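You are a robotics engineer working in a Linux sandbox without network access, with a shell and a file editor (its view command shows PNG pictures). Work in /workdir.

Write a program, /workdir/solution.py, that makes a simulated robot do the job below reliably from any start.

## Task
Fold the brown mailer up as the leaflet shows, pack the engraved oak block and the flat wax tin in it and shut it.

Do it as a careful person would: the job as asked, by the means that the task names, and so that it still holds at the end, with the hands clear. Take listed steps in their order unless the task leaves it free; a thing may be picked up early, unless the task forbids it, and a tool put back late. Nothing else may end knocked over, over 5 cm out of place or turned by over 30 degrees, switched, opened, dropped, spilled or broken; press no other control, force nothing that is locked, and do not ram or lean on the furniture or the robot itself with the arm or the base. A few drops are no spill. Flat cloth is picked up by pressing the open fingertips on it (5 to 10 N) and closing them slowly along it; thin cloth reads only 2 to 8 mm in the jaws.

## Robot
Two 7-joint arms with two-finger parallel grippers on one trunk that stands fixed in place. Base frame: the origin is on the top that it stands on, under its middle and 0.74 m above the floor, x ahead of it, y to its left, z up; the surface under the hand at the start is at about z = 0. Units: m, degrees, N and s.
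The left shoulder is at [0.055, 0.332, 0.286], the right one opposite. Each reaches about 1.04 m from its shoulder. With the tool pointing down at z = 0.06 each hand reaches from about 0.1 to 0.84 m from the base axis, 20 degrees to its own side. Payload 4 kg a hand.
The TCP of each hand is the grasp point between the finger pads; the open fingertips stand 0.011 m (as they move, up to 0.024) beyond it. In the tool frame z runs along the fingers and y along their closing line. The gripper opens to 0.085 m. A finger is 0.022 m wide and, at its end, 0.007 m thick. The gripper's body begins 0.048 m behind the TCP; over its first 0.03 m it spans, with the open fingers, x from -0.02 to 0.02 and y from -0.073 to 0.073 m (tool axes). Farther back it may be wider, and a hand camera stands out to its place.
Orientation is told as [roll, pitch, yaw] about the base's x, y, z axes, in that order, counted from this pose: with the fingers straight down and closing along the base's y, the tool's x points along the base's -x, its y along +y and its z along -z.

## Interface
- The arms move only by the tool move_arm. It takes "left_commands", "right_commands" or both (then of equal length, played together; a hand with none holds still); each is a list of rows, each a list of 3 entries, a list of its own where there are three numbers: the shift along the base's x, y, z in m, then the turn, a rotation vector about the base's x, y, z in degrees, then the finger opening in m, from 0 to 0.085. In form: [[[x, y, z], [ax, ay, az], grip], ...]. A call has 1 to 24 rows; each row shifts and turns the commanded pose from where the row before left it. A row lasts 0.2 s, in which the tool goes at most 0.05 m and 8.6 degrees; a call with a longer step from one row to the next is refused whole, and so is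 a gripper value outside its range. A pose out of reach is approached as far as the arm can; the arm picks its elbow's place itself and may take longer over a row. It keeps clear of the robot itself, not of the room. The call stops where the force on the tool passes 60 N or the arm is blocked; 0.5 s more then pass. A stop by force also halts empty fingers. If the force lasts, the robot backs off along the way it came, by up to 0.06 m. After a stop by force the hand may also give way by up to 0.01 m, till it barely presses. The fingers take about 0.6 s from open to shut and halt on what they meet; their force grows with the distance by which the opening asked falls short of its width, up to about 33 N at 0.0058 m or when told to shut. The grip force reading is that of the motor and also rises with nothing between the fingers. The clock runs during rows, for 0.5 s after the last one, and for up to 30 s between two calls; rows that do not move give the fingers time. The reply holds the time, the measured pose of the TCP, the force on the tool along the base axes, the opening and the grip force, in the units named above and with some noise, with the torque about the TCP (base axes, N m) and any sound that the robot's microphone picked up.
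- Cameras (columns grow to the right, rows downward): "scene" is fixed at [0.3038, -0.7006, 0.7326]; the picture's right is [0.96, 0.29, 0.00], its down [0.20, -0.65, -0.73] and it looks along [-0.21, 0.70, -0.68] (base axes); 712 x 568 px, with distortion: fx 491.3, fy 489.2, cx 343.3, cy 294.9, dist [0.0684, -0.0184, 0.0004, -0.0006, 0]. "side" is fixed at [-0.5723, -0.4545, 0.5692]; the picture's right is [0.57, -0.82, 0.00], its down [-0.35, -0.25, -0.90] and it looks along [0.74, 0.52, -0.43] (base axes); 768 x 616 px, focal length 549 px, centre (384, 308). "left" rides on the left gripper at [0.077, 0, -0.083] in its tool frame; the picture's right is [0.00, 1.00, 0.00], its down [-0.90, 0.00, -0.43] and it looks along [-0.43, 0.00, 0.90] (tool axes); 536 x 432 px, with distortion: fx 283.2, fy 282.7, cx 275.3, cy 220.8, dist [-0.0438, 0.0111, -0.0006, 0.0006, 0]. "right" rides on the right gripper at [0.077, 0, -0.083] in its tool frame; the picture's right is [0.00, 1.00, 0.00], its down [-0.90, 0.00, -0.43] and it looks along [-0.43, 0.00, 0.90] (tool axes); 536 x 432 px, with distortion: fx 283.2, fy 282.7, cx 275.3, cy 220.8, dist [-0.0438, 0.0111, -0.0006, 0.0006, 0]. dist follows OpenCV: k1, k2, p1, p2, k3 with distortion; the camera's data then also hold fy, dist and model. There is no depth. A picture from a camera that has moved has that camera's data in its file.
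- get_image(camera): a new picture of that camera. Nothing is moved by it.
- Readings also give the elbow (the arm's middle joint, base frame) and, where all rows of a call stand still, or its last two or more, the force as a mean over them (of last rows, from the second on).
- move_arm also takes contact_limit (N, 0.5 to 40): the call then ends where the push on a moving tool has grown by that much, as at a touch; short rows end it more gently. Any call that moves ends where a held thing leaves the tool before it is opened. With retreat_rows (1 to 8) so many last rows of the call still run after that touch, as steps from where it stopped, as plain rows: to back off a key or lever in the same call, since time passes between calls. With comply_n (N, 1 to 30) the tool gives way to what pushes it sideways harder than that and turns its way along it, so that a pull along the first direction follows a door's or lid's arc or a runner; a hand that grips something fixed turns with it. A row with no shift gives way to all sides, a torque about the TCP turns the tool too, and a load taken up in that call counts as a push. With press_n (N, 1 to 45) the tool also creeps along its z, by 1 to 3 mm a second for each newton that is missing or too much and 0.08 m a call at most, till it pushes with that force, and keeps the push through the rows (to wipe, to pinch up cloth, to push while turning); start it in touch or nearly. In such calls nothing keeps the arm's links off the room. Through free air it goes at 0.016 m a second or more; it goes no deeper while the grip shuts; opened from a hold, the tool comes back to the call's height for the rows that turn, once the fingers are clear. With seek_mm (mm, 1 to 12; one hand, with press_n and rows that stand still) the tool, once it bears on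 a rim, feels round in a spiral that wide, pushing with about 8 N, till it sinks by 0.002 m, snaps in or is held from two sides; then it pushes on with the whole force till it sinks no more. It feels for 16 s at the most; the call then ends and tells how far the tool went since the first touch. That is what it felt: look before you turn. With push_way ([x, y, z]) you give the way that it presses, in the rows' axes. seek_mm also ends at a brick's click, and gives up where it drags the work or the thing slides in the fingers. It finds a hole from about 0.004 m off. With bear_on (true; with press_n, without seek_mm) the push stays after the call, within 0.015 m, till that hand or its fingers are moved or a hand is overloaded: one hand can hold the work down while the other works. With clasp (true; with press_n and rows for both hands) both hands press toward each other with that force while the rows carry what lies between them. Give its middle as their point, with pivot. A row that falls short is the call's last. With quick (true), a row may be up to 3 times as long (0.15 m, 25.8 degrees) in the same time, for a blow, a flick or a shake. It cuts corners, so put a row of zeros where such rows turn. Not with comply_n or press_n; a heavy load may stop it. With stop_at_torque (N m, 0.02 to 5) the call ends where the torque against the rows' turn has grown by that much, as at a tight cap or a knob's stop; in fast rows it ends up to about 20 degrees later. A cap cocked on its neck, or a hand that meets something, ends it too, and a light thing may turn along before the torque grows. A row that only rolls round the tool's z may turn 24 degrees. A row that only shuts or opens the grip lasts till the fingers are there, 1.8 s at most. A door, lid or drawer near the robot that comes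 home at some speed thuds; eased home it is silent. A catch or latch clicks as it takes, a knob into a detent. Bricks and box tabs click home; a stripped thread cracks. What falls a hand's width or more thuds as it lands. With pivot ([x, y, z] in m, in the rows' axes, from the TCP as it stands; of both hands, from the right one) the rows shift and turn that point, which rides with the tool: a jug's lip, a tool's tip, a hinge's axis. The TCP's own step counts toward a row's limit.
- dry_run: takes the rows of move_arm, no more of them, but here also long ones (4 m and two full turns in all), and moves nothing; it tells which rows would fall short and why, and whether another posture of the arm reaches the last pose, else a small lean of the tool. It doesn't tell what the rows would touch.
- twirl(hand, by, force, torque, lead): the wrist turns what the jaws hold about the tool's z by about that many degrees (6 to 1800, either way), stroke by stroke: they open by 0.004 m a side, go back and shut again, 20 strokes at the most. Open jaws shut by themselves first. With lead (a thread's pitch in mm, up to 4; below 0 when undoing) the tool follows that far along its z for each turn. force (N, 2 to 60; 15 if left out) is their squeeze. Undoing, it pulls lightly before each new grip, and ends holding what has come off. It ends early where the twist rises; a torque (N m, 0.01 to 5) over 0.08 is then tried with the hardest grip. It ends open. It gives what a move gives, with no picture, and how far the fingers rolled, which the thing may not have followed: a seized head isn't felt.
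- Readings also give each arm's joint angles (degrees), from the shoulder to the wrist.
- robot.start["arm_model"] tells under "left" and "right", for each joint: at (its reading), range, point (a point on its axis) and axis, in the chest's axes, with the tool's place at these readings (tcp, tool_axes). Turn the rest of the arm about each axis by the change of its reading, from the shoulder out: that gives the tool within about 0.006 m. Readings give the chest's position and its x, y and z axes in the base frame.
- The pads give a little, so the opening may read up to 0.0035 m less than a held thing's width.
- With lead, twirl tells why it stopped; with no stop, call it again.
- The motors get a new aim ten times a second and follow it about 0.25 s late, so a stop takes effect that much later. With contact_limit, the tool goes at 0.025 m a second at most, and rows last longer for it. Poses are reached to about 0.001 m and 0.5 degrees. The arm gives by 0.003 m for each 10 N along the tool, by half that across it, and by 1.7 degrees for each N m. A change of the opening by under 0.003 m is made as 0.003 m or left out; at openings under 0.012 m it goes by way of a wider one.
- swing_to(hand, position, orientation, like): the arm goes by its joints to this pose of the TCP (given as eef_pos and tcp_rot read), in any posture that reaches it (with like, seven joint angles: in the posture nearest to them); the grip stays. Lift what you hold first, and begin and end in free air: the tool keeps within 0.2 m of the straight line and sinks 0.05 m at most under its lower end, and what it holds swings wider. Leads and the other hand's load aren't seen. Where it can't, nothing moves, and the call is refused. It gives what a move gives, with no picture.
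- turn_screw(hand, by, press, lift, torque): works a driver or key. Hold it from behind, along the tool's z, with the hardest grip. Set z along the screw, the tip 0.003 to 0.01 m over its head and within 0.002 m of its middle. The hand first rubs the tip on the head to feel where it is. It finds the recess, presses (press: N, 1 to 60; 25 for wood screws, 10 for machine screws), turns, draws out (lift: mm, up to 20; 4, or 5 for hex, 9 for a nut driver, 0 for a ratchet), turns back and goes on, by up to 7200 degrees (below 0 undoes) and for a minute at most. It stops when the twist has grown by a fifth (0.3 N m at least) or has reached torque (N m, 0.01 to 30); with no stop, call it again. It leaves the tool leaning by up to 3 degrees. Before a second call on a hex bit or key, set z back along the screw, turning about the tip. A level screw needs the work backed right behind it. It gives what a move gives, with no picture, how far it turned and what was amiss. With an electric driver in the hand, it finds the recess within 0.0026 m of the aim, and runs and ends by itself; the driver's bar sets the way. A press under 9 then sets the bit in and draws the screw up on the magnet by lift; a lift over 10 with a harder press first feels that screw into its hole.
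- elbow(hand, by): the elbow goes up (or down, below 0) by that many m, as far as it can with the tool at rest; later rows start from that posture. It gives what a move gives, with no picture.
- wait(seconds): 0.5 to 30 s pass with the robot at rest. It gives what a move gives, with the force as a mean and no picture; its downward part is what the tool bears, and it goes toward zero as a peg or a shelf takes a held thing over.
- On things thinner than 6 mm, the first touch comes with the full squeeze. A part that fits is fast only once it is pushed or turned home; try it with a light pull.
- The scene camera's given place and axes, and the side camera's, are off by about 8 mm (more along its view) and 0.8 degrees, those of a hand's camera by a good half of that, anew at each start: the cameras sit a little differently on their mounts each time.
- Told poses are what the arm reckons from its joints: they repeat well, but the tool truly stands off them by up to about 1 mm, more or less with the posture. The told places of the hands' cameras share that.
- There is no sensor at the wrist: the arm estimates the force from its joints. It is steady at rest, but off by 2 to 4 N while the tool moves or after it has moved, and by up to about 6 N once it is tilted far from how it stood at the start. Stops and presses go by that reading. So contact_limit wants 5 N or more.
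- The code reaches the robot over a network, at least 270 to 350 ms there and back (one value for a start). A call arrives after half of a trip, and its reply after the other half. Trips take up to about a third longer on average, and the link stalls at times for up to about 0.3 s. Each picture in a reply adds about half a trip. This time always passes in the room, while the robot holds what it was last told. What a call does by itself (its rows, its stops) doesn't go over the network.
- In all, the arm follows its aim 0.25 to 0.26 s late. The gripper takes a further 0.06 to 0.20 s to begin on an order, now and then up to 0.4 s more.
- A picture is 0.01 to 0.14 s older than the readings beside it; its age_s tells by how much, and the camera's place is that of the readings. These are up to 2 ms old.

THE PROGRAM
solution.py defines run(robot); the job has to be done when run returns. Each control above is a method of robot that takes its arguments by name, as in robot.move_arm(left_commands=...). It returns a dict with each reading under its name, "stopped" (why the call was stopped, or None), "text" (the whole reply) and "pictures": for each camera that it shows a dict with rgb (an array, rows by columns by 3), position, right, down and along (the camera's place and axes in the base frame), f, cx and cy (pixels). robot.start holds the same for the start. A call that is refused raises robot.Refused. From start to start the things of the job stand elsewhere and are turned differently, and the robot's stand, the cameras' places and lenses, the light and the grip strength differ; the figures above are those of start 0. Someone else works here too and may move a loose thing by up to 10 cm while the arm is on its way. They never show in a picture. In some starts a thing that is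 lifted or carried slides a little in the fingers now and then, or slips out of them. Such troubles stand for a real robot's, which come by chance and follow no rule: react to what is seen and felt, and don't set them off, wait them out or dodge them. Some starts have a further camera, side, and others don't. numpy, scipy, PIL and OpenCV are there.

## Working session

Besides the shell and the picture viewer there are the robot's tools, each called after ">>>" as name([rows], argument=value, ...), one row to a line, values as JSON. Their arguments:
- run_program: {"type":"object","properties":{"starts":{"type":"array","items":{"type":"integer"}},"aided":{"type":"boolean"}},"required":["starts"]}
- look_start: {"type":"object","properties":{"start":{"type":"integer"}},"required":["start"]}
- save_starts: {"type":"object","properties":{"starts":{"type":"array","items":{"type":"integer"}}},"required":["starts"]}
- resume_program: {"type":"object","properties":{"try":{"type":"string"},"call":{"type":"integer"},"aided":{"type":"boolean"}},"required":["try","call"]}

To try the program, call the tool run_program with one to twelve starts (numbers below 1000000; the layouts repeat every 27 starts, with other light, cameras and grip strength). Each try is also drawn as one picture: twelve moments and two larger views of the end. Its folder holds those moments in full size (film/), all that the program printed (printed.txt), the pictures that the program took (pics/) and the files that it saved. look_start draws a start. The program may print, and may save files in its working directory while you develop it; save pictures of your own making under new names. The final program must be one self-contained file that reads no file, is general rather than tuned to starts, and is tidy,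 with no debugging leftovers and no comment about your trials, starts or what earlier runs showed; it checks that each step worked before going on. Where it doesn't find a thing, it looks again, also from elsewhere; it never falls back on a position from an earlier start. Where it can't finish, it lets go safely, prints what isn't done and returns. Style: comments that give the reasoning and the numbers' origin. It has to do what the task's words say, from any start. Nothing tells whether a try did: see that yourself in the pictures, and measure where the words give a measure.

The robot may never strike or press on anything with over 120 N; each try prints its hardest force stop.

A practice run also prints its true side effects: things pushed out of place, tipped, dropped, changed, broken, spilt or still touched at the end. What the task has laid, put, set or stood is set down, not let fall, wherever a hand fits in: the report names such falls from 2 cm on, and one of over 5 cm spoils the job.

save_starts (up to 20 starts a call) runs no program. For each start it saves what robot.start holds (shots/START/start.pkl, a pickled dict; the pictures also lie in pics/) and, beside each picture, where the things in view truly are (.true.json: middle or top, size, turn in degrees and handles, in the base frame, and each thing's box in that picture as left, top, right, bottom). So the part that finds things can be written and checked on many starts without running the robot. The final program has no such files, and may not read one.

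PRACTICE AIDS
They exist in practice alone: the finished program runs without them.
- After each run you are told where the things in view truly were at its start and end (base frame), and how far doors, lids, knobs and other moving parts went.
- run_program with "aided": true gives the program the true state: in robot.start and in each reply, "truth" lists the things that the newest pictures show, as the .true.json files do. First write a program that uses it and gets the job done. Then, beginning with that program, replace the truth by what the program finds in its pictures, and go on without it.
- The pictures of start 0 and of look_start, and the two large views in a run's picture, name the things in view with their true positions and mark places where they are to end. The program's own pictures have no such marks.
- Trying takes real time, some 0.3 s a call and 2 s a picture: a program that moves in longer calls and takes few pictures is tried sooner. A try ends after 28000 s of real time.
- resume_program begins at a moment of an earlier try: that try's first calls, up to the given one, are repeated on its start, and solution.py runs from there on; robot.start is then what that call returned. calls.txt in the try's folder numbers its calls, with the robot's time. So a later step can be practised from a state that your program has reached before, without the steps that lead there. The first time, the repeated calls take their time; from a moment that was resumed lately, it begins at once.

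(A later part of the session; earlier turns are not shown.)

```bash
cd /workdir; ls; wc -l final/*.py src/*.py; cat mk2.sh; cat final/a_geo.py
```

```text
chain.py
e1.py
e2.py
e3.py
e4.py
e5.py
e6.py
e7.py
final
geo.py
lay.py
lib0.py
lib1.py
mast.py
mk.sh
mk2.sh
model.py
mont.py
pics
rect.py
runs
shots
solution.py
src
start0
summ.py
t1.py
t10.py
t11.py
t12.py
t2.py
t3.py
t4.py
t5.py
t6.py
t7.py
t8.py
t9.py
top.py
v
vt.py
x1.py
x2.py
x3.py
  170 final/a_geo.py
  188 final/b_arms.py
  240 final/c_eyes.py
   25 final/dbg.py
   29 src/close.py
   56 src/core.py
   28 src/dev.py
  103 src/motion.py
  101 src/moves.py
  940 total
#!/bin/bash
cd /workdir; cat "$@" > solution.py; python3 -c "import ast;ast.parse(open('solution.py').read())"
"""Folds a die-cut mailer, packs an oak block and a wax tin in it and shuts it.

Lengths are in mm and angles in degrees. A hand's pose is that of the tip of its shut fingers.
Poses on the mailer are given in its own frame: the origin under the middle of its base, u from
the front wall toward the lid, v to the left, z up.

Creased card springs back to about 0.56 of the angle at which it was held, so every flap is folded
well past its place and held there for some seconds. The blank weighs next to nothing, so one hand
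holds it while the other folds.
"""
import itertools
import re

import cv2
import numpy as np
from scipy import ndimage, optimize
from scipy.spatial.transform import Rotation


class Trouble(Exception):
    """A step did not go as planned."""


# ---------------------------------------------------------------- geometry

def sind(angle):
    return np.sin(np.radians(angle))


def cosd(angle):
    return np.cos(np.radians(angle))


def vec(*parts):
    return np.array(parts, float)


def unit(v):
    return np.asarray(v, float) / np.linalg.norm(v)


def bearing(v):
    return np.degrees(np.arctan2(v[1], v[0]))


def wrap(angle):
    return (angle + 180) % 360 - 180


def turn(rotvec):
    return Rotation.from_rotvec(np.array(rotvec, float), degrees=True).as_matrix()


def turn_of(matrix):
    return Rotation.from_matrix(matrix).as_rotvec(degrees=True)


def axes(z, x):
    """The rotation with this z axis and its x axis as near to `x` as can be."""
    z = unit(z)
    x = unit(np.asarray(x, float) - z * np.dot(x, z))
    return np.array([x, np.cross(z, x), z]).T


class Frame:
    """A rotation R and a place p. Calling it maps points out of the frame."""

    def __init__(self, R=np.eye(3), p=(0, 0, 0)):
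        self.R, self.p = R, np.array(p, float)

    def __call__(self, points):
        return np.asarray(points, float) @ self.R.T + self.p

    def __matmul__(self, other):
        return Frame(self.R @ other.R, self(other.p))

    def inverse(self):
        return Frame(self.R.T, -self.p @ self.R)

    def shifted(self, *by):
        return Frame(self.R, self.p + by)

    def backed(self, by):
        """Drawn back along the fingers."""
        return Frame(self.R, self.p - by * self.R[:, 2])

    def at_height(self, z):
        return Frame(self.R, (*self.p[:2], z))

    def on_side(self, side):
        """A hand pose written for the left side (1), mirrored for the right (-1)."""
        mirror = np.diag([1., side, 1.])
        return Frame(mirror @ self.R @ mirror, mirror @ self.p)

    @property
    def yaw(self):
        return bearing(self.R[:, 0])


def flat(x, y, yaw=0):
    """The frame of a thing that lies on the table."""
    return Frame(turn([0, 0, yaw]), (x, y, 0))


def aim(lean_u=0, lean_v=0, camera=180):
    """Tool axes: the wrist leans toward +u and +v, the camera stands out toward that bearing."""
    z = -unit([np.tan(np.radians(lean_u)), np.tan(np.radians(lean_v)), 1])
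    x = vec(cosd(camera), sind(camera), 0)
    x[2] = -(x @ z) / z[2]
    return axes(z, x)


def pose(u, v, z, *attitude):
    return Frame(aim(*attitude), (u, v, z))


# ---------------------------------------------------------------- the things

CARD = 3.0
HALF_DEPTH = 61.4    # from the middle of the base to the front and back creases
WALL = 67.0          # height of a wall, crease to edge
LID = 119.5          # lid, from its hinge to the tuck's crease
LID_HINGE = HALF_DEPTH + WALL
TUCK_HINGE = LID_HINGE + LID
BLOCK = (100., 52., 19.)
TIN = (55., 55., 20.)


def die_cut():
    """The blank as measured in pictures of it.

    For each panel: its parent, a point on its crease, the way it runs from there, its outline."""
    panels = {
        'base': (None, None, None, [(-61.4, -103.2), (61.4, -103.2), (61.4, 103.2), (-61.4, 103.2)]),
        'front': ('base', (-61.4, 0), (-1, 0), [(-61.4, -100), (-61.4, 100), (-128.5, 100), (-128.5, 11),
                                                (-121, 8), (-117.5, 0), (-121, -8), (-128.5, -11),
                                                (-128.5, -100)]),
        'back': ('base', (61.4, 0), (1, 0), [(61.4, -100), (128.5, -100), (128.5, 100), (61.4, 100)]),
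        'lid': ('back', (128.5, 0), (1, 0), [(128.5, -92), (248, -92), (248, 92), (128.5, 92)]),
        'tuck': ('lid', (248, 0), (1, 0), [(248, -88), (291, -88), (305, -82), (311, -68), (311, 68),
                                           (305, 82), (291, 88), (248, 88)])}
    left = (('front ear', 'front', [(-65, 100), (-65, 158.5), (-111, 158.5), (-126, 132), (-127, 100)]),
            ('back ear', 'back', [(65, 100), (127, 100), (126, 132), (111, 158.5), (65, 158.5)]),
            ('outer', 'base', [(-63, 103.2), (63, 103.2), (63, 170.2), (-63, 170.2)]),
            ('top', '{} outer', [(-60, 170.2), (60, 170.2), (60, 177), (-60, 177)]),
            ('inner', '{} top', [(-59, 177), (59, 177), (56, 243.5), (-56, 243.5)]),
            ('wing', 'lid', [(131, 92), (243, 92), (223, 151), (185, 151), (171, 144), (155, 132), (141, 116),
                             (131, 96)]))
    for (hand, side), (name, parent, outline) in itertools.product(SIDE.items(), left):
        panels[f'{hand} {name}'] = (parent.format(hand), (0, side * outline[0][1]), (0, side),
                                    [(u, side * v) for u, v in outline])
    return panels


SIDE = {'left': 1, 'right': -1}
OTHER = {'left': 'right', 'right': 'left'}
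PANELS = die_cut()


def folded(angles):
    """For each panel, the frame that takes its flat coordinates to where these folds put them."""
    frames = {'base': Frame()}
    for name, (parent, crease, way, _) in PANELS.items():
        if parent:
            R = turn(vec(way[1], -way[0], 0) * angles.get(name, 0))
            crease = vec(*crease, CARD / 2)
            frames[name] = frames[parent] @ Frame(R, crease - R @ crease)
    return frames
```

```bash
cd /workdir; cat final/b_arms.py; cat final/dbg.py
```

```text
# ---------------------------------------------------------------- the arms

TIP = 24.            # the shut fingertips stand this far beyond the TCP
WRIST = 334.         # and this far from the wrist's centre (arm_model)
UPPER_ARM, FOREARM = 421., 314.
SHOULDER = vec(60, 330, 286)   # the left one
PAD = (11., 7.)      # a fingertip's half width and its thickness
DOWN = np.diag([-1., 1., -1.])
LANE = 300.          # travelling height: over the upright lid (251) and the leaflet (265)


def shortfall(opening):
    """How far open fingertips end short of shut ones: each swings on a 57.5 mm link."""
    return 57.5 - np.sqrt(57.5 ** 2 - (opening / 2 - 5.6) ** 2)


def from_shoulder(hand, tip):
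    """The wrist as seen from the shoulder, mirrored to the left arm."""
    return tip.on_side(SIDE[hand]).backed(WRIST).p - SHOULDER


def posture(hand, tip):
    """Joint angles that reach a pose with the elbow on top."""
    wrist = from_shoulder(hand, tip)
    span = np.clip(np.linalg.norm(wrist), 200, UPPER_ARM + FOREARM - 1)

    def corner(a, b, opposite):
        return np.degrees(np.arccos((a * a + b * b - opposite ** 2) / (2 * a * b)))

    elbow = 180 - corner(UPPER_ARM, FOREARM, span)
    lift = bearing((wrist[2], np.hypot(*wrist[:2]))) - corner(UPPER_ARM, span, FOREARM)
    forearm = turn([0, 0, bearing(wrist)]) @ turn([0, lift + elbow, 0])
    R = forearm.T @ tip.on_side(SIDE[hand]).R
    roll, bend, spin = Rotation.from_matrix(R).as_euler('ZYZ', degrees=True)
    if abs(roll) > 135:
        roll, bend, spin = wrap(roll + 180), -bend, spin + 180
    return vec(-bearing(wrist), lift, 0, elbow, roll, bend, wrap(spin - 180))


def beads(start, end, radius):
    """A rod as a row of balls (x, y, z, radius)."""
    count = 2 + int(np.linalg.norm(np.subtract(end, start)) / (0.8 * radius))
    return np.c_[np.linspace(start, end, count), np.full(count, radius)]


# The camera mast with its foot and bracket, and the columns under the two shoulders.
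TRUNK = np.vstack([[(0, 0, 12, 56)], beads((0, 0, 110), (-110, 0, 735), 22),
                   beads((-90, 10, 102), (52, 10, 102), 21), beads((-90, -10, 102), (52, -10, 102), 21),
                   beads((60, 330, 15), (60, 330, 290), 49), beads((60, -330, 15), (60, -330, 290), 49)])
# Behind the fingers: palm, camera, its bracket and the wrist, in the tip's frame.
PALM = np.vstack([[(0, 20, -112, 31), (0, -20, -112, 31), (55, 0, -123, 26), (78, 0, -123, 26), (-35, 0, -130, 25),
                   (57, 22, -177, 28), (57, -22, -177, 28)], beads((0, 0, -175), (0, 0, -WRIST), 47)])


def hand_balls(tip, opening):
    half, short = opening / 2, shortfall(opening)
    finger = np.array([(0, half + 4, -short - 11, 11), (0, half + 7, -short - 30, 12),
                       (0, half + 10, -short - 50, 16), (0, 0.7 * half + 27, -short - 70, 16),
                       (0, 0.3 * half + 46, -92, 16)])
    balls = np.vstack([finger, finger * (1, -1, 1, 1), PALM])
    return np.c_[tip(balls[:, :3]), balls[:, 3]]


def gap(balls, others):
    """The least distance between two sets of balls."""
    apart = np.linalg.norm(balls[:, None, :3] - others[:, :3], axis=2)
    return (apart - balls[:, 3:] - others[:, 3]).min()


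class Arms:
    """Moves the hands to absolute poses. `at` and `opening` hold what they were last told."""

    def __init__(self, robot):
        self.robot, self.reply = robot, robot.start
        self.at = {hand: self.measured(hand) for hand in SIDE}
        self.opening = {hand: min(85, self.width(hand)) for hand in SIDE}

    def measured(self, hand):
        R = Rotation.from_euler('xyz', self.reply[f'{hand}_tcp_rot'], degrees=True).as_matrix() @ DOWN
        return Frame(R, vec(*self.reply[f'{hand}_eef_pos']) * 1000).backed(-TIP)

    def width(self, hand):
        return self.reply[f'{hand}_grip_width'] * 1000

    def balls(self, hand):
        """The arm and the hand where they are now."""
        tip, elbow = self.at[hand], vec(*self.reply[f'{hand}_elbow']) * 1000
        return np.vstack([hand_balls(tip, self.opening[hand]), beads(tip.backed(WRIST).p, elbow, 46),
                          beads(elbow, SHOULDER * (1, SIDE[hand], 1), 50)])

    def call(self, control, **arguments):
        try:
            self.reply = getattr(self.robot, control)(**arguments)
        except self.robot.Refused as refusal:
            raise Trouble(f'{control} was refused: {refusal}')
        self.clicks += sum(line.count('click') for line in self.reply['text'].split('\n')
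                           if line.startswith('heard'))

    clicks = 0

    def wait(self, seconds):
        self.call('wait', seconds=seconds)

    def rows_through(self, plan, step):
        """Cuts each hand's way through its keys into as many rows as the slowest hand needs."""
        rows = {hand: [(self.at[hand], self.opening[hand])] for hand in plan}
        for keys in zip(*plan.values()):
            legs = {}
            for hand, key in zip(plan, keys):
                start, opening = rows[hand][-1]
                goal, wanted = key if isinstance(key, tuple) else (key, opening)
                legs[hand] = start, opening, turn_of(goal.R @ start.R.T), goal.p - start.p, wanted - opening
            count = 1 + int(max(max(np.linalg.norm(spin) / 8, np.linalg.norm(shift) / step)
                                for _, _, spin, shift, _ in legs.values()) - 1e-6)
            for hand, (start, opening, spin, shift, widen) in legs.items():
                rows[hand] += [(Frame(turn(spin * t) @ start.R, start.p + shift * t), opening + widen * t)
                               for t in np.arange(1, count + 1) / count]
        return {hand: way[1:] for hand, way in rows.items()}

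    def play(self, plan, step=35, **options):
        """Takes the hands through their keys, each a pose or (pose, opening), `step` mm a row.

        Returns False if a touch that was asked for (contact_limit) ended the move."""
        rows = self.rows_through(plan, step)
        done, total = 0, len(next(iter(rows.values())))
        while done < total:
            commands = {}
            for hand, way in rows.items():
                tcps = [self.at[hand].backed(TIP)] + [tip.backed(TIP) for tip, _ in way[done:done + 24]]
                commands[f'{hand}_commands'] = [
                    [list((b.p - a.p) / 1000), list(turn_of(b.R @ a.R.T)), float(np.clip(opening, 0, 85)) / 1000]
                    for a, b, (_, opening) in zip(tcps, tcps[1:], way[done:])]
            self.call('move_arm', **commands, **options)
            stopped = self.reply['stopped'] or ('out of reach' if 'out of reach' in self.reply['text'] else '')
            row = re.search(r'row (\d+)', stopped)
            done = min(total, done + (int(row[1]) if row else 24))
            for hand, way in rows.items():
                self.at[hand], self.opening[hand] = way[done - 1]
            if not stopped:
                continue
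            for hand in rows:
                self.at[hand] = self.measured(hand)
            if 'left the tool' in stopped:
                # A flap that springs off the fingers is reported like this too, so the move goes
                # on. Whoever carries something checks the fingers' width.
                rest = {hand: way[done - 1:] for hand, way in rows.items()}
                return self.play(rest, step, **options)
            if 'contact_limit' in options:
                return False
            raise Trouble(stopped)
        return True

    def move(self, hand, *keys, **options):
        return self.play({hand: keys}, **options)

    def grip(self, hand, opening):
        self.move(hand, (self.at[hand], opening))

    def swing(self, hand, tip):
        """Goes by the joints. Rows would let the shoulder's joints drift toward their stops."""
        self.call('swing_to', hand=hand, position=list(tip.backed(TIP).p / 1000), like=list(posture(hand, tip)),
                  orientation=list(Rotation.from_matrix(tip.R @ DOWN).as_euler('xyz', degrees=True)))
        self.at[hand] = self.measured(hand) if self.reply['stopped'] else tip
        if self.reply['stopped']:
            raise Trouble(self.reply['stopped'])

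    def travel(self, hand, goal, opening=None, height=LANE):
        """Up, over and down to a pose in free air."""
        def over(tip):
            wrist = from_shoulder(hand, tip.at_height(max(height, tip.p[2])))
            spare = min(0, np.sqrt(700 ** 2 - wrist[2] ** 2) - np.hypot(*wrist[:2]))
            return tip.at_height(max(height, tip.p[2])).shifted(*(spare * unit(wrist[:2]) * (1, SIDE[hand])), 0)

        if self.at[hand].p[2] < height - 30:
            self.swing(hand, over(self.at[hand]))
        if opening is not None and abs(opening - self.opening[hand]) > 1:
            self.grip(hand, opening)
        if goal.p[2] < height - 30:
            self.swing(hand, over(goal))
        self.swing(hand, goal)

    def touch_down(self, hand, tip, squash):
        """Lowers the fingers onto what lies at that pose, then bears on it by `squash` mm more."""
        if self.move(hand, tip.shifted(0, 0, -9), step=5, contact_limit=7):
            raise Trouble('felt nothing to press on')
        self.move(hand, tip.at_height(self.at[hand].p[2] - squash), step=5)


np.set_printoptions(suppress=True,precision=1,linewidth=200)
SHORT={'front wall':'front','back wall':'back','lid':'lid','tuck flap':'tuck'}
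for a in SIDE:
    for k,v in(('front ear','front ear'),('back ear','back ear'),('outer wall','outer'),('wall top','top'),('inner wall','inner'),('lid wing','wing')): SHORT[a+' '+k]=a+' '+v
class Truth:
    def __init__(s,robot): s.robot=robot; s.ang={}; s.things={}; s.M=None
    def take(s,lst):
        th={x['name']:x for x in lst}; s.things.update(th); s.new={}
        for k,x in th.items():
            if 'now' in x and k[13:] in SHORT: s.new[SHORT[k[13:]]]=x['now']
        s.ang.update(s.new); m=th.get('brown mailer')
        if m:
            yaw=m['yaw']+90; c=vec(*m['centre'])*1000
            A=[(0,0)];B=[c[:2]]
            for k,x in th.items():
                if 'pivot' in x and k[13:] in('left outer wall','right outer wall','back wall','front wall'):
                    A.append(PANELS[SHORT[k[13:]]][1]); B.append(vec(*x['pivot'][:2])*1000)
            A=np.array(A,float);B=np.array(B)
            s.M=flat(*(B-A@turn([0,0,yaw])[:2,:2].T).mean(0),yaw)
        return s.M
    def __call__(s,cam='scene'): return s.take(s.robot.get_image(camera=cam)['truth'])
def fm(M): return f'({M.p[0]:.1f},{M.p[1]:.1f},{M.yaw:.1f})'
def st(arms,M,h,tag=''):
    r=arms.reply; T=arms.measured(h)
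    print(tag,h[0],r['t'],M.inverse()(T.p),'F',M.R.T@vec(*r[h+'_force']),'g',round(arms.width(h),1),'q',[round(x) for x in r[h+'_joint angles']],r['stopped'] or '')
```

```bash
cd /workdir; cat final/c_eyes.py
```

```text
# ---------------------------------------------------------------- shapes as the cameras see them

class Slab:
    """An upright prism: its faces, and points along its edges."""

    def __init__(self, outline, height):
        low = np.c_[np.array(outline, float), np.zeros(len(outline))]
        high = low + (0, 0, height)
        after = np.roll(np.arange(len(low)), -1)
        self.corners = np.vstack([low, high])
        self.faces = [np.arange(len(low)), np.arange(len(low)) + len(low)]
        self.faces += [np.array([i, j, j + len(low), i + len(low)]) for i, j in enumerate(after)]
        self.points = np.vstack([np.linspace(a, b, 1 + int(np.linalg.norm(b - a) / 6), endpoint=False)
                                 for ring in (low, high) for a, b in zip(ring, ring[after])])


CARD_SLABS = {name: Slab(panel[3], CARD) for name, panel in PANELS.items()}
ITEM_SLABS = {'block': Slab([(a * BLOCK[0] / 2, b * BLOCK[1] / 2) for a, b in ((1, 1), (-1, 1), (-1, -1), (1, -1))],
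                            BLOCK[2]),
              'tin': Slab([TIN[0] / 2 * vec(cosd(a), sind(a)) for a in range(0, 360, 15)], TIN[2])}


def mailer_shape(place, angles):
    return [(CARD_SLABS[name], place @ frame) for name, frame in folded(angles).items()]


def item_shape(name, place):
    return [(ITEM_SLABS[name], place)]


def edge_points(shape):
    return np.vstack([frame(slab.points) for slab, frame in shape])


def paint(shape, size, to_pixels):
    """The silhouette of a shape, as a mask of that size."""
    mask = np.zeros(size, np.uint8)
    for slab, frame in shape:
        corners = np.round(to_pixels(frame(slab.corners)) * 16).astype(np.int32)
        for face in slab.faces:
            cv2.fillPoly(mask, [corners[face]], 1, shift=4)
    return mask


def grown(mask, by):
    return cv2.distanceTransform((mask == 0).astype(np.uint8), cv2.DIST_L2, 5) <= by


# A plan of the table as far as the arms reach: rows along x, columns along y.
CELL, PLAN_CORNER, PLAN_SIZE = 4.0, vec(-260, -860), (230, 430)


def to_plan(points):
    """(column, row) of the cells under these points."""
    return ((np.asarray(points)[..., :2] - PLAN_CORNER) / CELL)[..., ::-1]


def sample(image, pixels):
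    return ndimage.map_coordinates(image, pixels.T[::-1], order=1, mode='nearest')


def footprint(shape):
    return paint(shape, PLAN_SIZE, to_plan) > 0


class View:
    """A hand camera's picture without its distortion, and what in it the robot hides."""

    def __init__(self, hand, picture, mount, balls):
        self.hand = hand
        self.told = Frame(np.array([picture[axis] for axis in ('right', 'down', 'along')]).T,
                          vec(*picture['position']) * 1000)
        self.camera = self.told @ mount
        self.lens = np.array([[picture['f'], 0, picture['cx']],
                              [0, picture.get('fy', picture['f']), picture['cy']], [0, 0, 1]])
        rgb = cv2.undistort(np.float32(picture['rgb']), self.lens, vec(*picture.get('dist', [0] * 5)))
        # Ratios of the colours do not change with light and shade.
        red, green, blue = np.log(cv2.GaussianBlur(rgb, (0, 0), 0.9) + 6).transpose(2, 0, 1)
        self.warmth, self.greenness = red - blue, green - (red + blue) / 2
        hidden = np.uint8(rgb.max(axis=2) < 12)
        hidden[[0, -1]] = hidden[:, [0, -1]] = 1
        for *centre, radius in balls:
            seen = self.camera.inverse()(centre)
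            if seen[2] > 1.5 * radius:
                reach = self.lens[0, 0] * (radius + 4) * np.linalg.norm(seen) / seen[2] ** 2
                cv2.circle(hidden, np.int32(self.pixels(np.array([centre]))[0]), int(reach), 1, -1)
        self.clear = ~grown(hidden, 3)

    def pixels(self, points, camera=None):
        seen = (camera or self.camera).inverse()(points) @ self.lens.T
        return seen[:, :2] / np.maximum(seen[:, 2:], 20)

    def on_plan(self, image, height=0):
        """The image laid onto the plan, as if all in it were at that height."""
        cells = np.array([[0, CELL, PLAN_CORNER[0]], [CELL, 0, PLAN_CORNER[1]], [0, 0, height]])
        cells[:, 2] -= self.camera.p
        return cv2.warpPerspective(np.float32(image), self.lens @ self.camera.R.T @ cells, PLAN_SIZE[::-1],
                                   flags=cv2.INTER_LINEAR | cv2.WARP_INVERSE_MAP)

    def sort_colours(self, table):
        """Card and oak are 0.47 warmer than the grey table; floor and paper less than 0.2."""
        warmth, greenness = self.warmth - table[0], self.greenness - table[1]
        tint = np.hypot(*(cv2.GaussianBlur(part, (0, 0), 1.5) for part in (warmth, greenness)))
        self.masks = {'brown': (warmth > 0.27) & (greenness < 0.2), 'bare': tint < 0.065,
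                      'green': ndimage.binary_fill_holes((greenness > 0.16) & (warmth < 0.3))}
        self.outside = {}
        for colour in ('brown', 'green'):
            mask = np.uint8(self.masks[colour])
            self.outside[colour] = (cv2.distanceTransform(1 - mask, cv2.DIST_L2, 5)
                                    - cv2.distanceTransform(mask, cv2.DIST_L2, 5) + mask - 0.5)

    def silhouette(self, shape):
        return paint(shape, self.clear.shape, self.pixels)

    def rim(self, shape):
        """Which of the shape's edge points lie on its silhouette, in plain view."""
        pixels = self.pixels(edge_points(shape))
        depth = cv2.distanceTransform(self.silhouette(shape), cv2.DIST_L2, 5)
        return (sample(depth, pixels) < 1.6) & (sample(np.float32(self.clear), pixels) > 0.99)


def fit(views, colour, shape_of, start, slack, cameras_of=None):
    """The numbers with which shape_of(numbers) has the outline that the views show in that colour.

    `slack` is how far each number may be off. The weight of far misses falls from pass to pass, so
    that neighbours of the same colour and things in the way count little in the end."""
    cameras_of = cameras_of or (lambda numbers: [view.camera for view in views])
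    numbers = start = np.array(start, float)
    for tolerance in (12, 5, 2, 1):
        for view, camera in zip(views, cameras_of(numbers)):
            view.camera = camera
        rims = [view.rim(shape_of(numbers)) for view in views]

        def misses(trial):
            points = edge_points(shape_of(trial))
            off = np.concatenate([sample(view.outside[colour], view.pixels(points[rim], camera))
                                  for view, rim, camera in zip(views, rims, cameras_of(trial))])
            return np.r_[tolerance * np.arctan(off / tolerance), 2 * (trial - start) / slack]

        def slopes(trial):
            return np.array([misses(trial + nudge) - misses(trial - nudge)
                             for nudge in np.diag(slack) / 40]).T * 20 / slack

        numbers = optimize.least_squares(misses, numbers, slopes, x_scale=slack, max_nfev=8).x
    return numbers


def misfit(views, colour, shape, near):
    """The share of pixels in the masks `near` where the shape and the pictures disagree."""
    wrong = seen = 0
    for view, region in zip(views, near):
        painted = view.silhouette(shape) > 0
        wrong += ((painted != view.masks[colour]) & (painted | region) & view.clear).sum()
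        seen += (region & view.clear).sum()
    return wrong / max(seen, 1)


def shares(views, height=0):
    """For each colour, a plan of the share of the views that show it; 0 where none sees the cell."""
    seen = np.maximum(0.5, sum(view.on_plan(view.clear, height) for view in views))
    return {colour: sum(view.on_plan(view.clear & view.masks[colour], height) for view in views) / seen
            for colour in views[0].masks}


def search(inside, around, shape_at, yaws):
    """The place where a shape covers most of one plan and is ringed by most of another, and its score."""
    half = int(np.linalg.norm(edge_points(shape_at(Frame())), axis=1).max() / CELL) + 8
    inside, around = (cv2.copyMakeBorder(np.float32(plan), *[half] * 4, cv2.BORDER_CONSTANT) for plan in (inside, around))
    best = (None, -np.inf)
    for yaw in yaws:
        body = paint(shape_at(flat(0, 0, yaw)), (2 * half + 1,) * 2, lambda points: points[:, 1::-1] / CELL + half)
        ring = grown(body, 7) & ~grown(body, 2)
        score = sum(cv2.matchTemplate(plan, np.float32(part / part.sum()), cv2.TM_CCORR)
                    for plan, part in ((inside, body), (around, ring)))
        cell = np.unravel_index(score.argmax(), score.shape)
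        if score[cell] > best[1]:
            best = flat(*(PLAN_CORNER + CELL * vec(*cell)), yaw), score[cell]
    return best


def numbers_of(place):
    return [*place.p[:2], place.yaw]


class Eyes:
    """Finds the things in the hand cameras' pictures."""

    def __init__(self, arms):
        self.arms = arms
        self.mount = {hand: Frame() for hand in SIDE}   # how each camera sits off its told place
        self.table = {}                                 # the table's colour in each camera

    def view(self, hand):
        picture = self.arms.robot.get_image(camera=hand)['pictures'][hand]
        view = View(hand, picture, self.mount[hand], np.vstack([TRUNK] + [self.arms.balls(h) for h in SIDE]))
        if hand not in self.table:
            # Before the shoulders lie the blank and the table, which is the bluer of the two.
            near = footprint([(Slab([(60, -400), (270, -400), (270, 400), (60, 400)], 0), Frame())])
            near &= view.on_plan(view.clear) > 0.99
            warmth, greenness = (view.on_plan(part)[near] for part in (view.warmth, view.greenness))
            grey = warmth < np.percentile(warmth, 5) + 0.15
            self.table[hand] = np.median(warmth[grey]), np.median(greenness[grey])
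        view.sort_colours(self.table[hand])
        return view

    def find_blank(self, views):
        """Finds the flat blank anywhere. Seen from several sides, it also shows how the cameras sit."""
        plan = shares(views)
        place, score = search(plan['brown'] - plan['bare'], -plan['brown'],
                              lambda at: mailer_shape(at, {}), range(0, 360, 4))
        self.score=score
        if score < 0.5:
            return None

        def mounts(numbers):
            return {hand: Frame(turn(part[3:]), part[:3]) for hand, part in zip(SIDE, numbers[3:].reshape(2, 6))}

        # The mounts are said to be off by about 4.5 mm and 0.45 degrees.
        slack = vec(20, 20, 5, *[4.5, 4.5, 4.5, 0.45, 0.45, 0.45] * 2)
        numbers = fit(views, 'brown', lambda n: mailer_shape(flat(*n[:3]), {}), numbers_of(place) + [0] * 12, slack,
                      lambda n: [view.told @ mounts(n)[view.hand] for view in views])
        self.mount = mounts(numbers)
        return flat(*numbers[:3])

    def find_item(self, name, views, mailer):
        """Where the block or the tin lies on the bare table, or None."""
        colour, yaws = ('brown', range(0, 180, 6)) if name == 'block' else ('green', [0])
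        plan = shares(views, height=14)
        for view in views:
            view.saved = view.clear
            if name == 'block':
                view.clear = view.clear & ~grown(view.silhouette(mailer), 3)
        plan = shares(views, height=14)
        place, score = search(plan[colour], plan['bare'] - plan[colour], lambda at: item_shape(name, at), yaws)
        self.score=score
        place = flat(*fit(views, colour, lambda n: item_shape(name, flat(*n)), numbers_of(place), vec(20, 20, 20)))
        for view in views: view.clear=view.saved
        return place
```

```bash
cd /workdir; cat src/moves.py; echo -------; cat src/close.py; echo ------; cat e1.py; echo -----; cat e5.py; echo ------; cat e7.py
```

```text
def behind(ang,name,uv,R,gap=0):
    """fingertip centre that touches the outside of a panel at its flat position uv"""
    F=panel_frames(ang)[name]; n=-F.R[:,2]
    a,b=n@R[:,0],n@R[:,1]
    return F((*uv,0))+n*gap+R[:,0]*11*np.clip(a*4,-1,1)+R[:,1]*7*np.clip(b*4,-1,1)
MIRROR=np.diag([1,-1,1.])
def sided(s,tip,R):
    """a pose written for the left side, on side s"""
    return Frame(R,tip) if s>0 else Frame(MIRROR@R@MIRROR,MIRROR@vec(*tip))
def wall_key(a,t,i,lu,lv,cam,g,b=38,u=-10):
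    """left-side hand pose whose inner finger rides on the inner wall"""
    F=panel_frames(dict(outerL=a,topL=t,innerL=i))['innerL']; R=aim(lu,lv,cam); d=a+t+i
    up=unit(np.cross(R[:,2],[1,0,0])); up*=-np.sign(up[1])
    thick=abs(up@R[:,0])*11+abs(up@R[:,1])*7
    if d<90-lv: at,side,s=66.5,thick+4*abs(up@R[:,1]),66.5-b-7
    elif d<180-lv: at,side,s=b+7,thick,0
    else: at,side,s=b,0,0
    return F((u,177+at,0))-up*(side+g/2)-R[:,2]*(tip_len(g)-24-s),R
def pinch_front(r,h,M,s,v=-45,z=6):
    """hand h grips the front wall on the side away from s"""
    P=lambda u,z:sided(s,(u,v,z),aim(0,0,-90))
    r.transit(h,M,P(-68,95).p,P(0,0).R,55,high=130)
    r.path(h,M,[(P(-66,40).p,),(P(-61.4,z).p,)]); r.grip(h,0)
    return M.inverse()@r.at[h]
def hand(r,h,M,s,keys,**kw):
    return r.play({h:[(M@sided(s,k[:3],aim(*k[3:6])),k[6] if len(k)>6 else None) for k in keys]},**kw)
def stand(s,x,y): return flat(x,-s*y,0)
def carry(r,h,G,N): r.play({h:[(N@G,0)]},step=15,swing=4); return N
def let_go(r,h,M,s):
    r.grip(h,40); p=M.inv(r.at[h].p); r.go(h,M,(p[0]-4,p[1],100))
def ears(r,T,s,G):
    h='left' if s>0 else 'right'; o=OTHER[h]; n='L' if s>0 else 'R'
    M=carry(r,o,G,stand(s,205,54))
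    P=sided(s,(-88,144,90),aim(0,0,30)); r.transit(h,M,P.p,P.R,0); st(r,M,h); T('',h)
    K=[(-86,144,32,0,0,30),(-76,144,32,0,0,30),(-54,145,32,0,0,30),(-30,131,32,0,0,30),(-17,113,32,0,6,30),(-15,93,32,0,9,30),(-26,71,32,0,12,30)]
    hand(r,h,M,s,K,step=15); st(r,M,h); r.robot.wait(seconds=4); T('140',h)
    hand(r,h,M,s,K[-2:3:-1]+[(-15,135,32,0,0,30),(-10,140,100,0,0,30)],step=20); T('free',h)
    K=[(195,50,(60,210,100,14,20,70)),(190,50,(130,200,60,3,36,100)),(190,50,(130,185,18,0,40,100)),(190,50,(130,122,16,0,40,100)),
       (205,54,(98,134,18,0,40,98)),(222,60,(77,142,20,3,39,92)),(232,66,(52,143,24,7,34,78)),(232,66,(32,132,28,8,28,62)),(232,66,(20,113,31,5,22,60)),
       (232,66,(19,93,32,2,16,60)),(232,66,(29,69,32,0,12,60))]
    def both(K,**kw):
        r.play({h:[(stand(s,x,y)@sided(s,k[:3],aim(*k[3:])),0) for x,y,k in K],o:[(stand(s,x,y)@G,0) for x,y,k in K]},**kw); return stand(s,*K[-1][:2])
    M=both(K[:4],step=25); st(r,M,h); T('hook','scene')
    M=both(K[4:9],step=15); st(r,M,h); T('90','scene')
    M=both(K[9:],step=15); st(r,M,h); r.robot.wait(seconds=4); T('140','scene')
    hand(r,h,M,s,[K[-2][2],K[-3][2],(10,140,40,10,15,60),(0,150,130,10,10,60)],step=20); T('free',h)
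    return M

def settle(r,h,T=None):
    """go to pose T by the joints, with the elbow on top"""
    T=T or r.at[h]; tcp=T.p-T.R[:,2]*TIP; W=T.p-T.R[:,2]*334-BASE[h]; d=np.linalg.norm(W)
    out=np.degrees(np.arctan2(W[1],W[0]))
    j4=180-np.degrees(np.arccos((421**2+314**2-d*d)/(2*421*314)))
    j2=np.degrees(np.arccos(W[2]/d)-np.arccos((421**2+d*d-314**2)/(2*421*d)))
    j7=wrap(np.degrees(np.arctan2(T.R[1,0],T.R[0,0]))-out)
    like=[-SIDE[h]*out,j2,0,j4,0,180-j2-j4,-SIDE[h]*j7]
    r.last=r.robot.swing_to(hand=h,position=list(tcp/1000),orientation=list(Rotation.from_matrix(T.R@DOWN).as_euler('xyz',degrees=True)),like=[float(x) for x in like])
    r.at[h]=T; print('like',np.round(like),r.last[h+'_joint angles'])
WALL=((4,10,9,20,32,80,0,28),(15,13,12,20,31,65,0,28),(30,15,14,19,29,45,0,28),(45,17,16,16,27,25,0,30),(60,19,18,13,25,8,0,35),(75,21,20,10,25,0,0,40),(90,23,22,6,25,0,20,44),(91,34,32,6,25,0,50,45),(91,46,44,6,25,0,66,45),(91,60,58,4,22,0,57,45),(91,70,68,2,17,0,45,45),(91,80,78,0,10,0,29,45),(91,87,85,0,3,0,17,45))
def side_wall(r,T,s,G):
    h='left' if s>0 else 'right'; o=OTHER[h]; M=carry(r,o,G,stand(s,232,66)); H=r.at[o]
    P=sided(s,(-8,280,12),aim(20,32,80)); r.transit(h,M,P.p,P.R,0,high=130); st(r,M,h)
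    r.play({o:[(Frame(H.R,H.p+vec(6,0,38)),0)]},step=10)
    hand(r,h,M,s,[(-8,270,9,20,32,80),(-8,243,9,20,32,80)],step=10); st(r,M,h); T('under',h)
    K=[sided(s,*wall_key(*k,u=0)) for k in WALL]
    r.play({o:[(H,0)],h:[(M@K[1],0)]},step=10); st(r,M,h); T('down',h)
    def part(i,j): r.play({h:[(M@K[k],WALL[k][6]) for k in range(i,j)]},step=14); st(r,M,h); T(str(WALL[j-1][:3]),h)
    for i,j in((2,7),(7,11)): part(i,j)
    hand(r,h,M,s,[(0,86,10,0,4,0,42)],step=10)
    for g in(30,24,18,0): hand(r,h,M,s,[(0,106-max(g,10)/2,9,0,0,0,g)])
    st(r,M,h); T('pinched',h)
    r.grip(h,40); r.go(h,M,(0,s*101,90)); T('free',h)
    return M
def seat(r,T,h,M,s):
    r.grip(h,0); hand(r,h,M,s,[(0,98,76,0,0,0)]); hand(r,h,M,s,[(0,98,66,0,0,0)],step=3); st(r,M,h); r.robot.wait(seconds=2); T('seat',h)
    hand(r,h,M,s,[(0,98,100,0,0,0)]); T('seated',h)
TRAY=dict(front=90,back=90)
def raise_lid(r,T,s,G):
    h='left' if s>0 else 'right'; M=carry(r,OTHER[h],G,flat(232,0,0))
    key=lambda e:(61.4+180*cosd(e)+11,50,68.5+180*sind(e)-22,0,0,0)
    P=sided(s,(205,50,260),aim(0,0,0)); r.transit(h,M,P.p,P.R,0,high=260)
    hand(r,h,M,s,[(205,50,180,0,0,0)]+[key(e) for e in(49,60,70,80,90,97,104)],step=15); st(r,M,h); r.robot.wait(seconds=2); T('pushed','scene')
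    hand(r,h,M,s,[key(90),(120,50,240,0,0,0),(120,110,270,0,0,20)],step=20); T('free','scene')
    return M
def pack(r,T,h,M,xy,cam,width,goal,cam1):
    R=aim(0,0,cam)
    r.transit(h,WORLD,(*xy,60),R,width+22,high=200); r.go(h,WORLD,(*xy,2),step=20); r.grip(h,0); st(r,WORLD,h)
    r.transit(h,M,(*goal,100),aim(0,0,cam1),high=150); r.go(h,M,(*goal,6),step=20); st(r,M,h)
    r.grip(h,width+7); r.go(h,M,(*goal,130),step=25); T('packed',h)
def wing_grip(lid,a,w=36,rad=84,lean=10):
    F=panel_frames(dict(TRAY,lid=lid,wingL=a))['wingL']
    return F((128.5+rad,92+w,1.5)),F.R@axes((-cosd(lean),-sind(lean),0),(0,-1,0))
def both(r,M,keys,**kw):
    return r.play({h:[(M@sided(s,k[0],k[1]),k[2]) for k in keys] for h,s in SIDE.items()},**kw)
def crease_wings(r,T,M,lid):
    p,R=wing_grip(lid,0)
    r.play({h:r.transit_keys(h,M@sided(s,p+(0,70,60),R),60,high=210) for h,s in SIDE.items()})
    both(r,M,[(p+(0,10,50),R,60),(p,R,60)],step=20); both(r,M,[(p,R,0)]); st(r,M,'left'); st(r,M,'right'); T('pinched','scene')
    both(r,M,[(*wing_grip(lid*(1-a/105),a),0) for a in range(15,106,15)]); r.robot.wait(seconds=3); st(r,M,'left'); st(r,M,'right'); T('rolled','scene')
    both(r,M,[(*wing_grip(0,a),0) for a in(90,75,62)]); p,R=wing_grip(0,62)
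    both(r,M,[(p,R,30)]); both(r,M,[(p-50*R[:,2],R,30)]); T('free','scene')
-------
def corner_key(e,a,lu,lv,rad,g=48):
    R=aim(lu,lv,45)
    F=panel_frames(dict(TRAY,lid=90-e,wingL=a)); L,W=F['lid'],F['wingL']
    rows=[];rhs=[]
    for P,at in((L,(200,0,0)),(W,(200,92,0))):
        n=-P.R[:,2]; y=R[:,1]*np.sign(n@R[:,1])
        rows.append(n); rhs.append(n@P(at)-n@y*g/2+11*abs(n@R[:,0])-(tip_len(g)-24)*(n@R[:,2]))
    rows.append(L.R[:,0]); rhs.append(L.R[:,0]@(L((128.5+rad,0,0))-y*g/2))
    return np.linalg.solve(rows,rhs),R,g
def tuck_key(e,t,d,R):
    F=panel_frames(dict(TRAY,lid=90-e,tuck=t))['tuck']; n=-F.R[:,2]
    return F((248+d,0,0))+R[:,0]*11*np.clip(4*n@R[:,0],-1,1)
def tuck_grip(lid,t,v=30):
    F=panel_frames(dict(TRAY,lid=lid,tuck=t))['tuck']
    return F((248+28,v,1.5)),F.R@axes((-1,0,0),(0,-1,0))
def raise2(r,T,M,e0,rad):
    R=aim(0,0,180); key=lambda e:(61.4+rad*cosd(e)+12,30,68.5+rad*sind(e)-20)
    p=vec(*key(e0))+(14,0,0); r.swing('left',M@Frame(R,(p[0],30,275))); r.grip('left',0)
    r.path('left',M,[(p,)]+[(key(e),) for e in np.linspace(e0,104,7)],step=15); r.robot.wait(seconds=3); short(T,'pushed')
    r.path('left',M,[(key(86),),(vec(*key(86))+(10,0,60),)],step=30); short(T,'raised')
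def front_key(e,t,d,g):
    R=aim(-22,0,90); P=panel_frames(dict(TRAY,lid=90-e,tuck=t))['tuck']; n=-P.R[:,2]; y=R[:,1]*np.sign(R[0,1])
    return P((248+d,0,0))+y*(g/2+7*(n@y>0))-R[:,2]*(tip_len(g)-24),R,g
def front_key(e,t,d,rad,gap=0):
    F=panel_frames(dict(TRAY,lid=90-e,tuck=t))
    A=F['lid']((128.5+rad,0,-gap)); B=F['tuck']((248+d,0,0)); y=unit(A-B)
    g=np.linalg.norm(A-B); z=vec(y[2],0,-y[0])
    if F['tuck'].R[:,2]@y<0: B=B+7*y; g-=7
    return (A+B)/2-z*(tip_len(g)-24),axes(z,(0,1,0)),g
------
def run(robot):
    r=Rig(robot); T=Truth(r); M=T.take(robot.start['truth'],pr=False)
    v0=-20; R=aim(0,0,180)
    r.play({'right':r.transit_keys('right',M@Frame(R,(-150,v0,290)),0),'left':r.transit_keys('left',Frame(aim(0,0,90),(330,300,290)),0)})
    M=T('start','right',pr=False)
    r.transit('left',M,(5,v0,25),aim(28,12,90)); r.go('left',M,(5,v0,12))
    r.press('left',M,(5,v0,6),11)
    r.go('right',M,(-148,v0,12)); r.go('right',M,(-146,v0,-1.2),step=5)
    K=[((-132.5,v0,-1.2),)]
    for a in range(5,133,5):
        if a<=90:
            ins=np.interp(a,[0,20,50,70],[7,8,6,0]); z=1.5+67*sind(a)-np.interp(a,[0,25,50,70],[2.7,4,6,14])
            K.append(((-61.4-11-67*cosd(a)-1.5*sind(a)+ins,v0,z),))
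        else: K.append((behind({'front':a+3},'front',(-61.4-52,v0),R),))
    r.path('right',M,K[:7],step=7); st(r,M,'right'); T('30','right')
    r.path('right',M,K[7:11],step=7); st(r,M,'right'); T('50','right')
    r.path('right',M,K[11:15],step=7); st(r,M,'right'); T('70','right')
    r.path('right',M,K[15:],step=8); robot.wait(seconds=3); T('130','right')
    r.path('right',M,[((-100,v0,54),),((-100,v0,120),)])
    r.go('left',M,(15,v0,70)); r.transit('left',WORLD,(330,300,290),aim(0,0,90))
    M=T('free','right')
    r.transit('right',M,(-68,-55,95),aim(0,0,90),55,high=130)
    r.path('right',M,[((-66,-55,40),),((-61.4,-55,8),)]); r.grip('right',0); st(r,M,'right'); M=T('pinched','right')
    G=M.inverse()@r.at['right']; N=flat(160,135,24)
    r.play({'right':[(N@G,0)]},step=12,swing=4); st(r,N,'right'); M=T('moved','right')
    r.grip('right',50); r.go('right',M,(-61.4,-55,100)); r.grip('right',0)
    r.transit('right',M,(-25,0,15),aim(-8,0,180),high=120)
    r.press('right',M,(-25,0,6),10); st(r,M,'right'); M=T('held','right')
    r.transit('left',M,(332,0,15),aim(0,0,180)); st(r,M,'left'); T('','left')
-----
def run(robot):
    r=Rig(robot); T=Truth(r); M=stand(1,232,66)
    r.go('left',M,(0,101,90)); seat(r,T,'left',M,1)
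    r.transit('left',WORLD,(300,250,150),aim(0,0,60),high=150)
    G=M.inverse()@r.at['right']; M=carry(r,'right',G,stand(-1,205,30))
    let_go(r,'right',M,1); r.transit('right',WORLD,(260,-160,150),aim(0,0,-60),0,high=150); M=T('released','scene'); T('','left')
    G=pinch_front(r,'left',M,-1); st(r,M,'left')
    ears(r,T,-1,G); settle(r,'right'); M=side_wall(r,T,-1,G); seat(r,T,'right',M,-1)
    r.transit('right',WORLD,(260,-160,150),aim(0,0,-60),0,high=150); T('end','scene'); robot.wait(seconds=1)
------
def run(robot):
  try:
    r=Rig(robot); T=Truth(r); M=flat(212.3,20,0); t=53
    r.go('left',M,(69,20,40),aim(15,0,0))
    p,R,g=front_key(45,70,48,92,4)
    r.grip('right',g); r.swing('right',M@Frame(R,p+(0,0,50))); st(r,M,'right'); short(T,'ready'); robot.wait(seconds=.5)
    for K in([(45,70,48,92,4),(44,80,48,92,4),(43,92,48,90,4)],[(42,105,47,84,3),(41,118,46,80,0)],[(32,118,40,78)],[(26,114,34,78),(20,108,26,80)],[(15,104,17,84)]):
        r.path('right',M,[front_key(*k) for k in K],step=10); st(r,M,'right'); short(T,str(K[-1]))
    p,R,g=front_key(15,104,17,84); r.go('right',M,p-8*R[:,1]*np.sign(R[0,1]),g=g+16); r.go('right',M,p+(-12,0,30),step=5); short(T,'free'); robot.wait(seconds=.5)
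    r.go('right',M,(-30,0,150),aim(-10,0,90),0); r.go('right',M,(-30,0,69),step=12); st(r,M,'right'); robot.wait(seconds=4); short(T,'pressed')
    r.go('right',M,(-30,0,150)); short(T,'free'); r.go('left',M,(95,20,150)); robot.wait(seconds=10); short(T,'later')
  except Exception as e: print('ERR',repr(e)[-700:])
```

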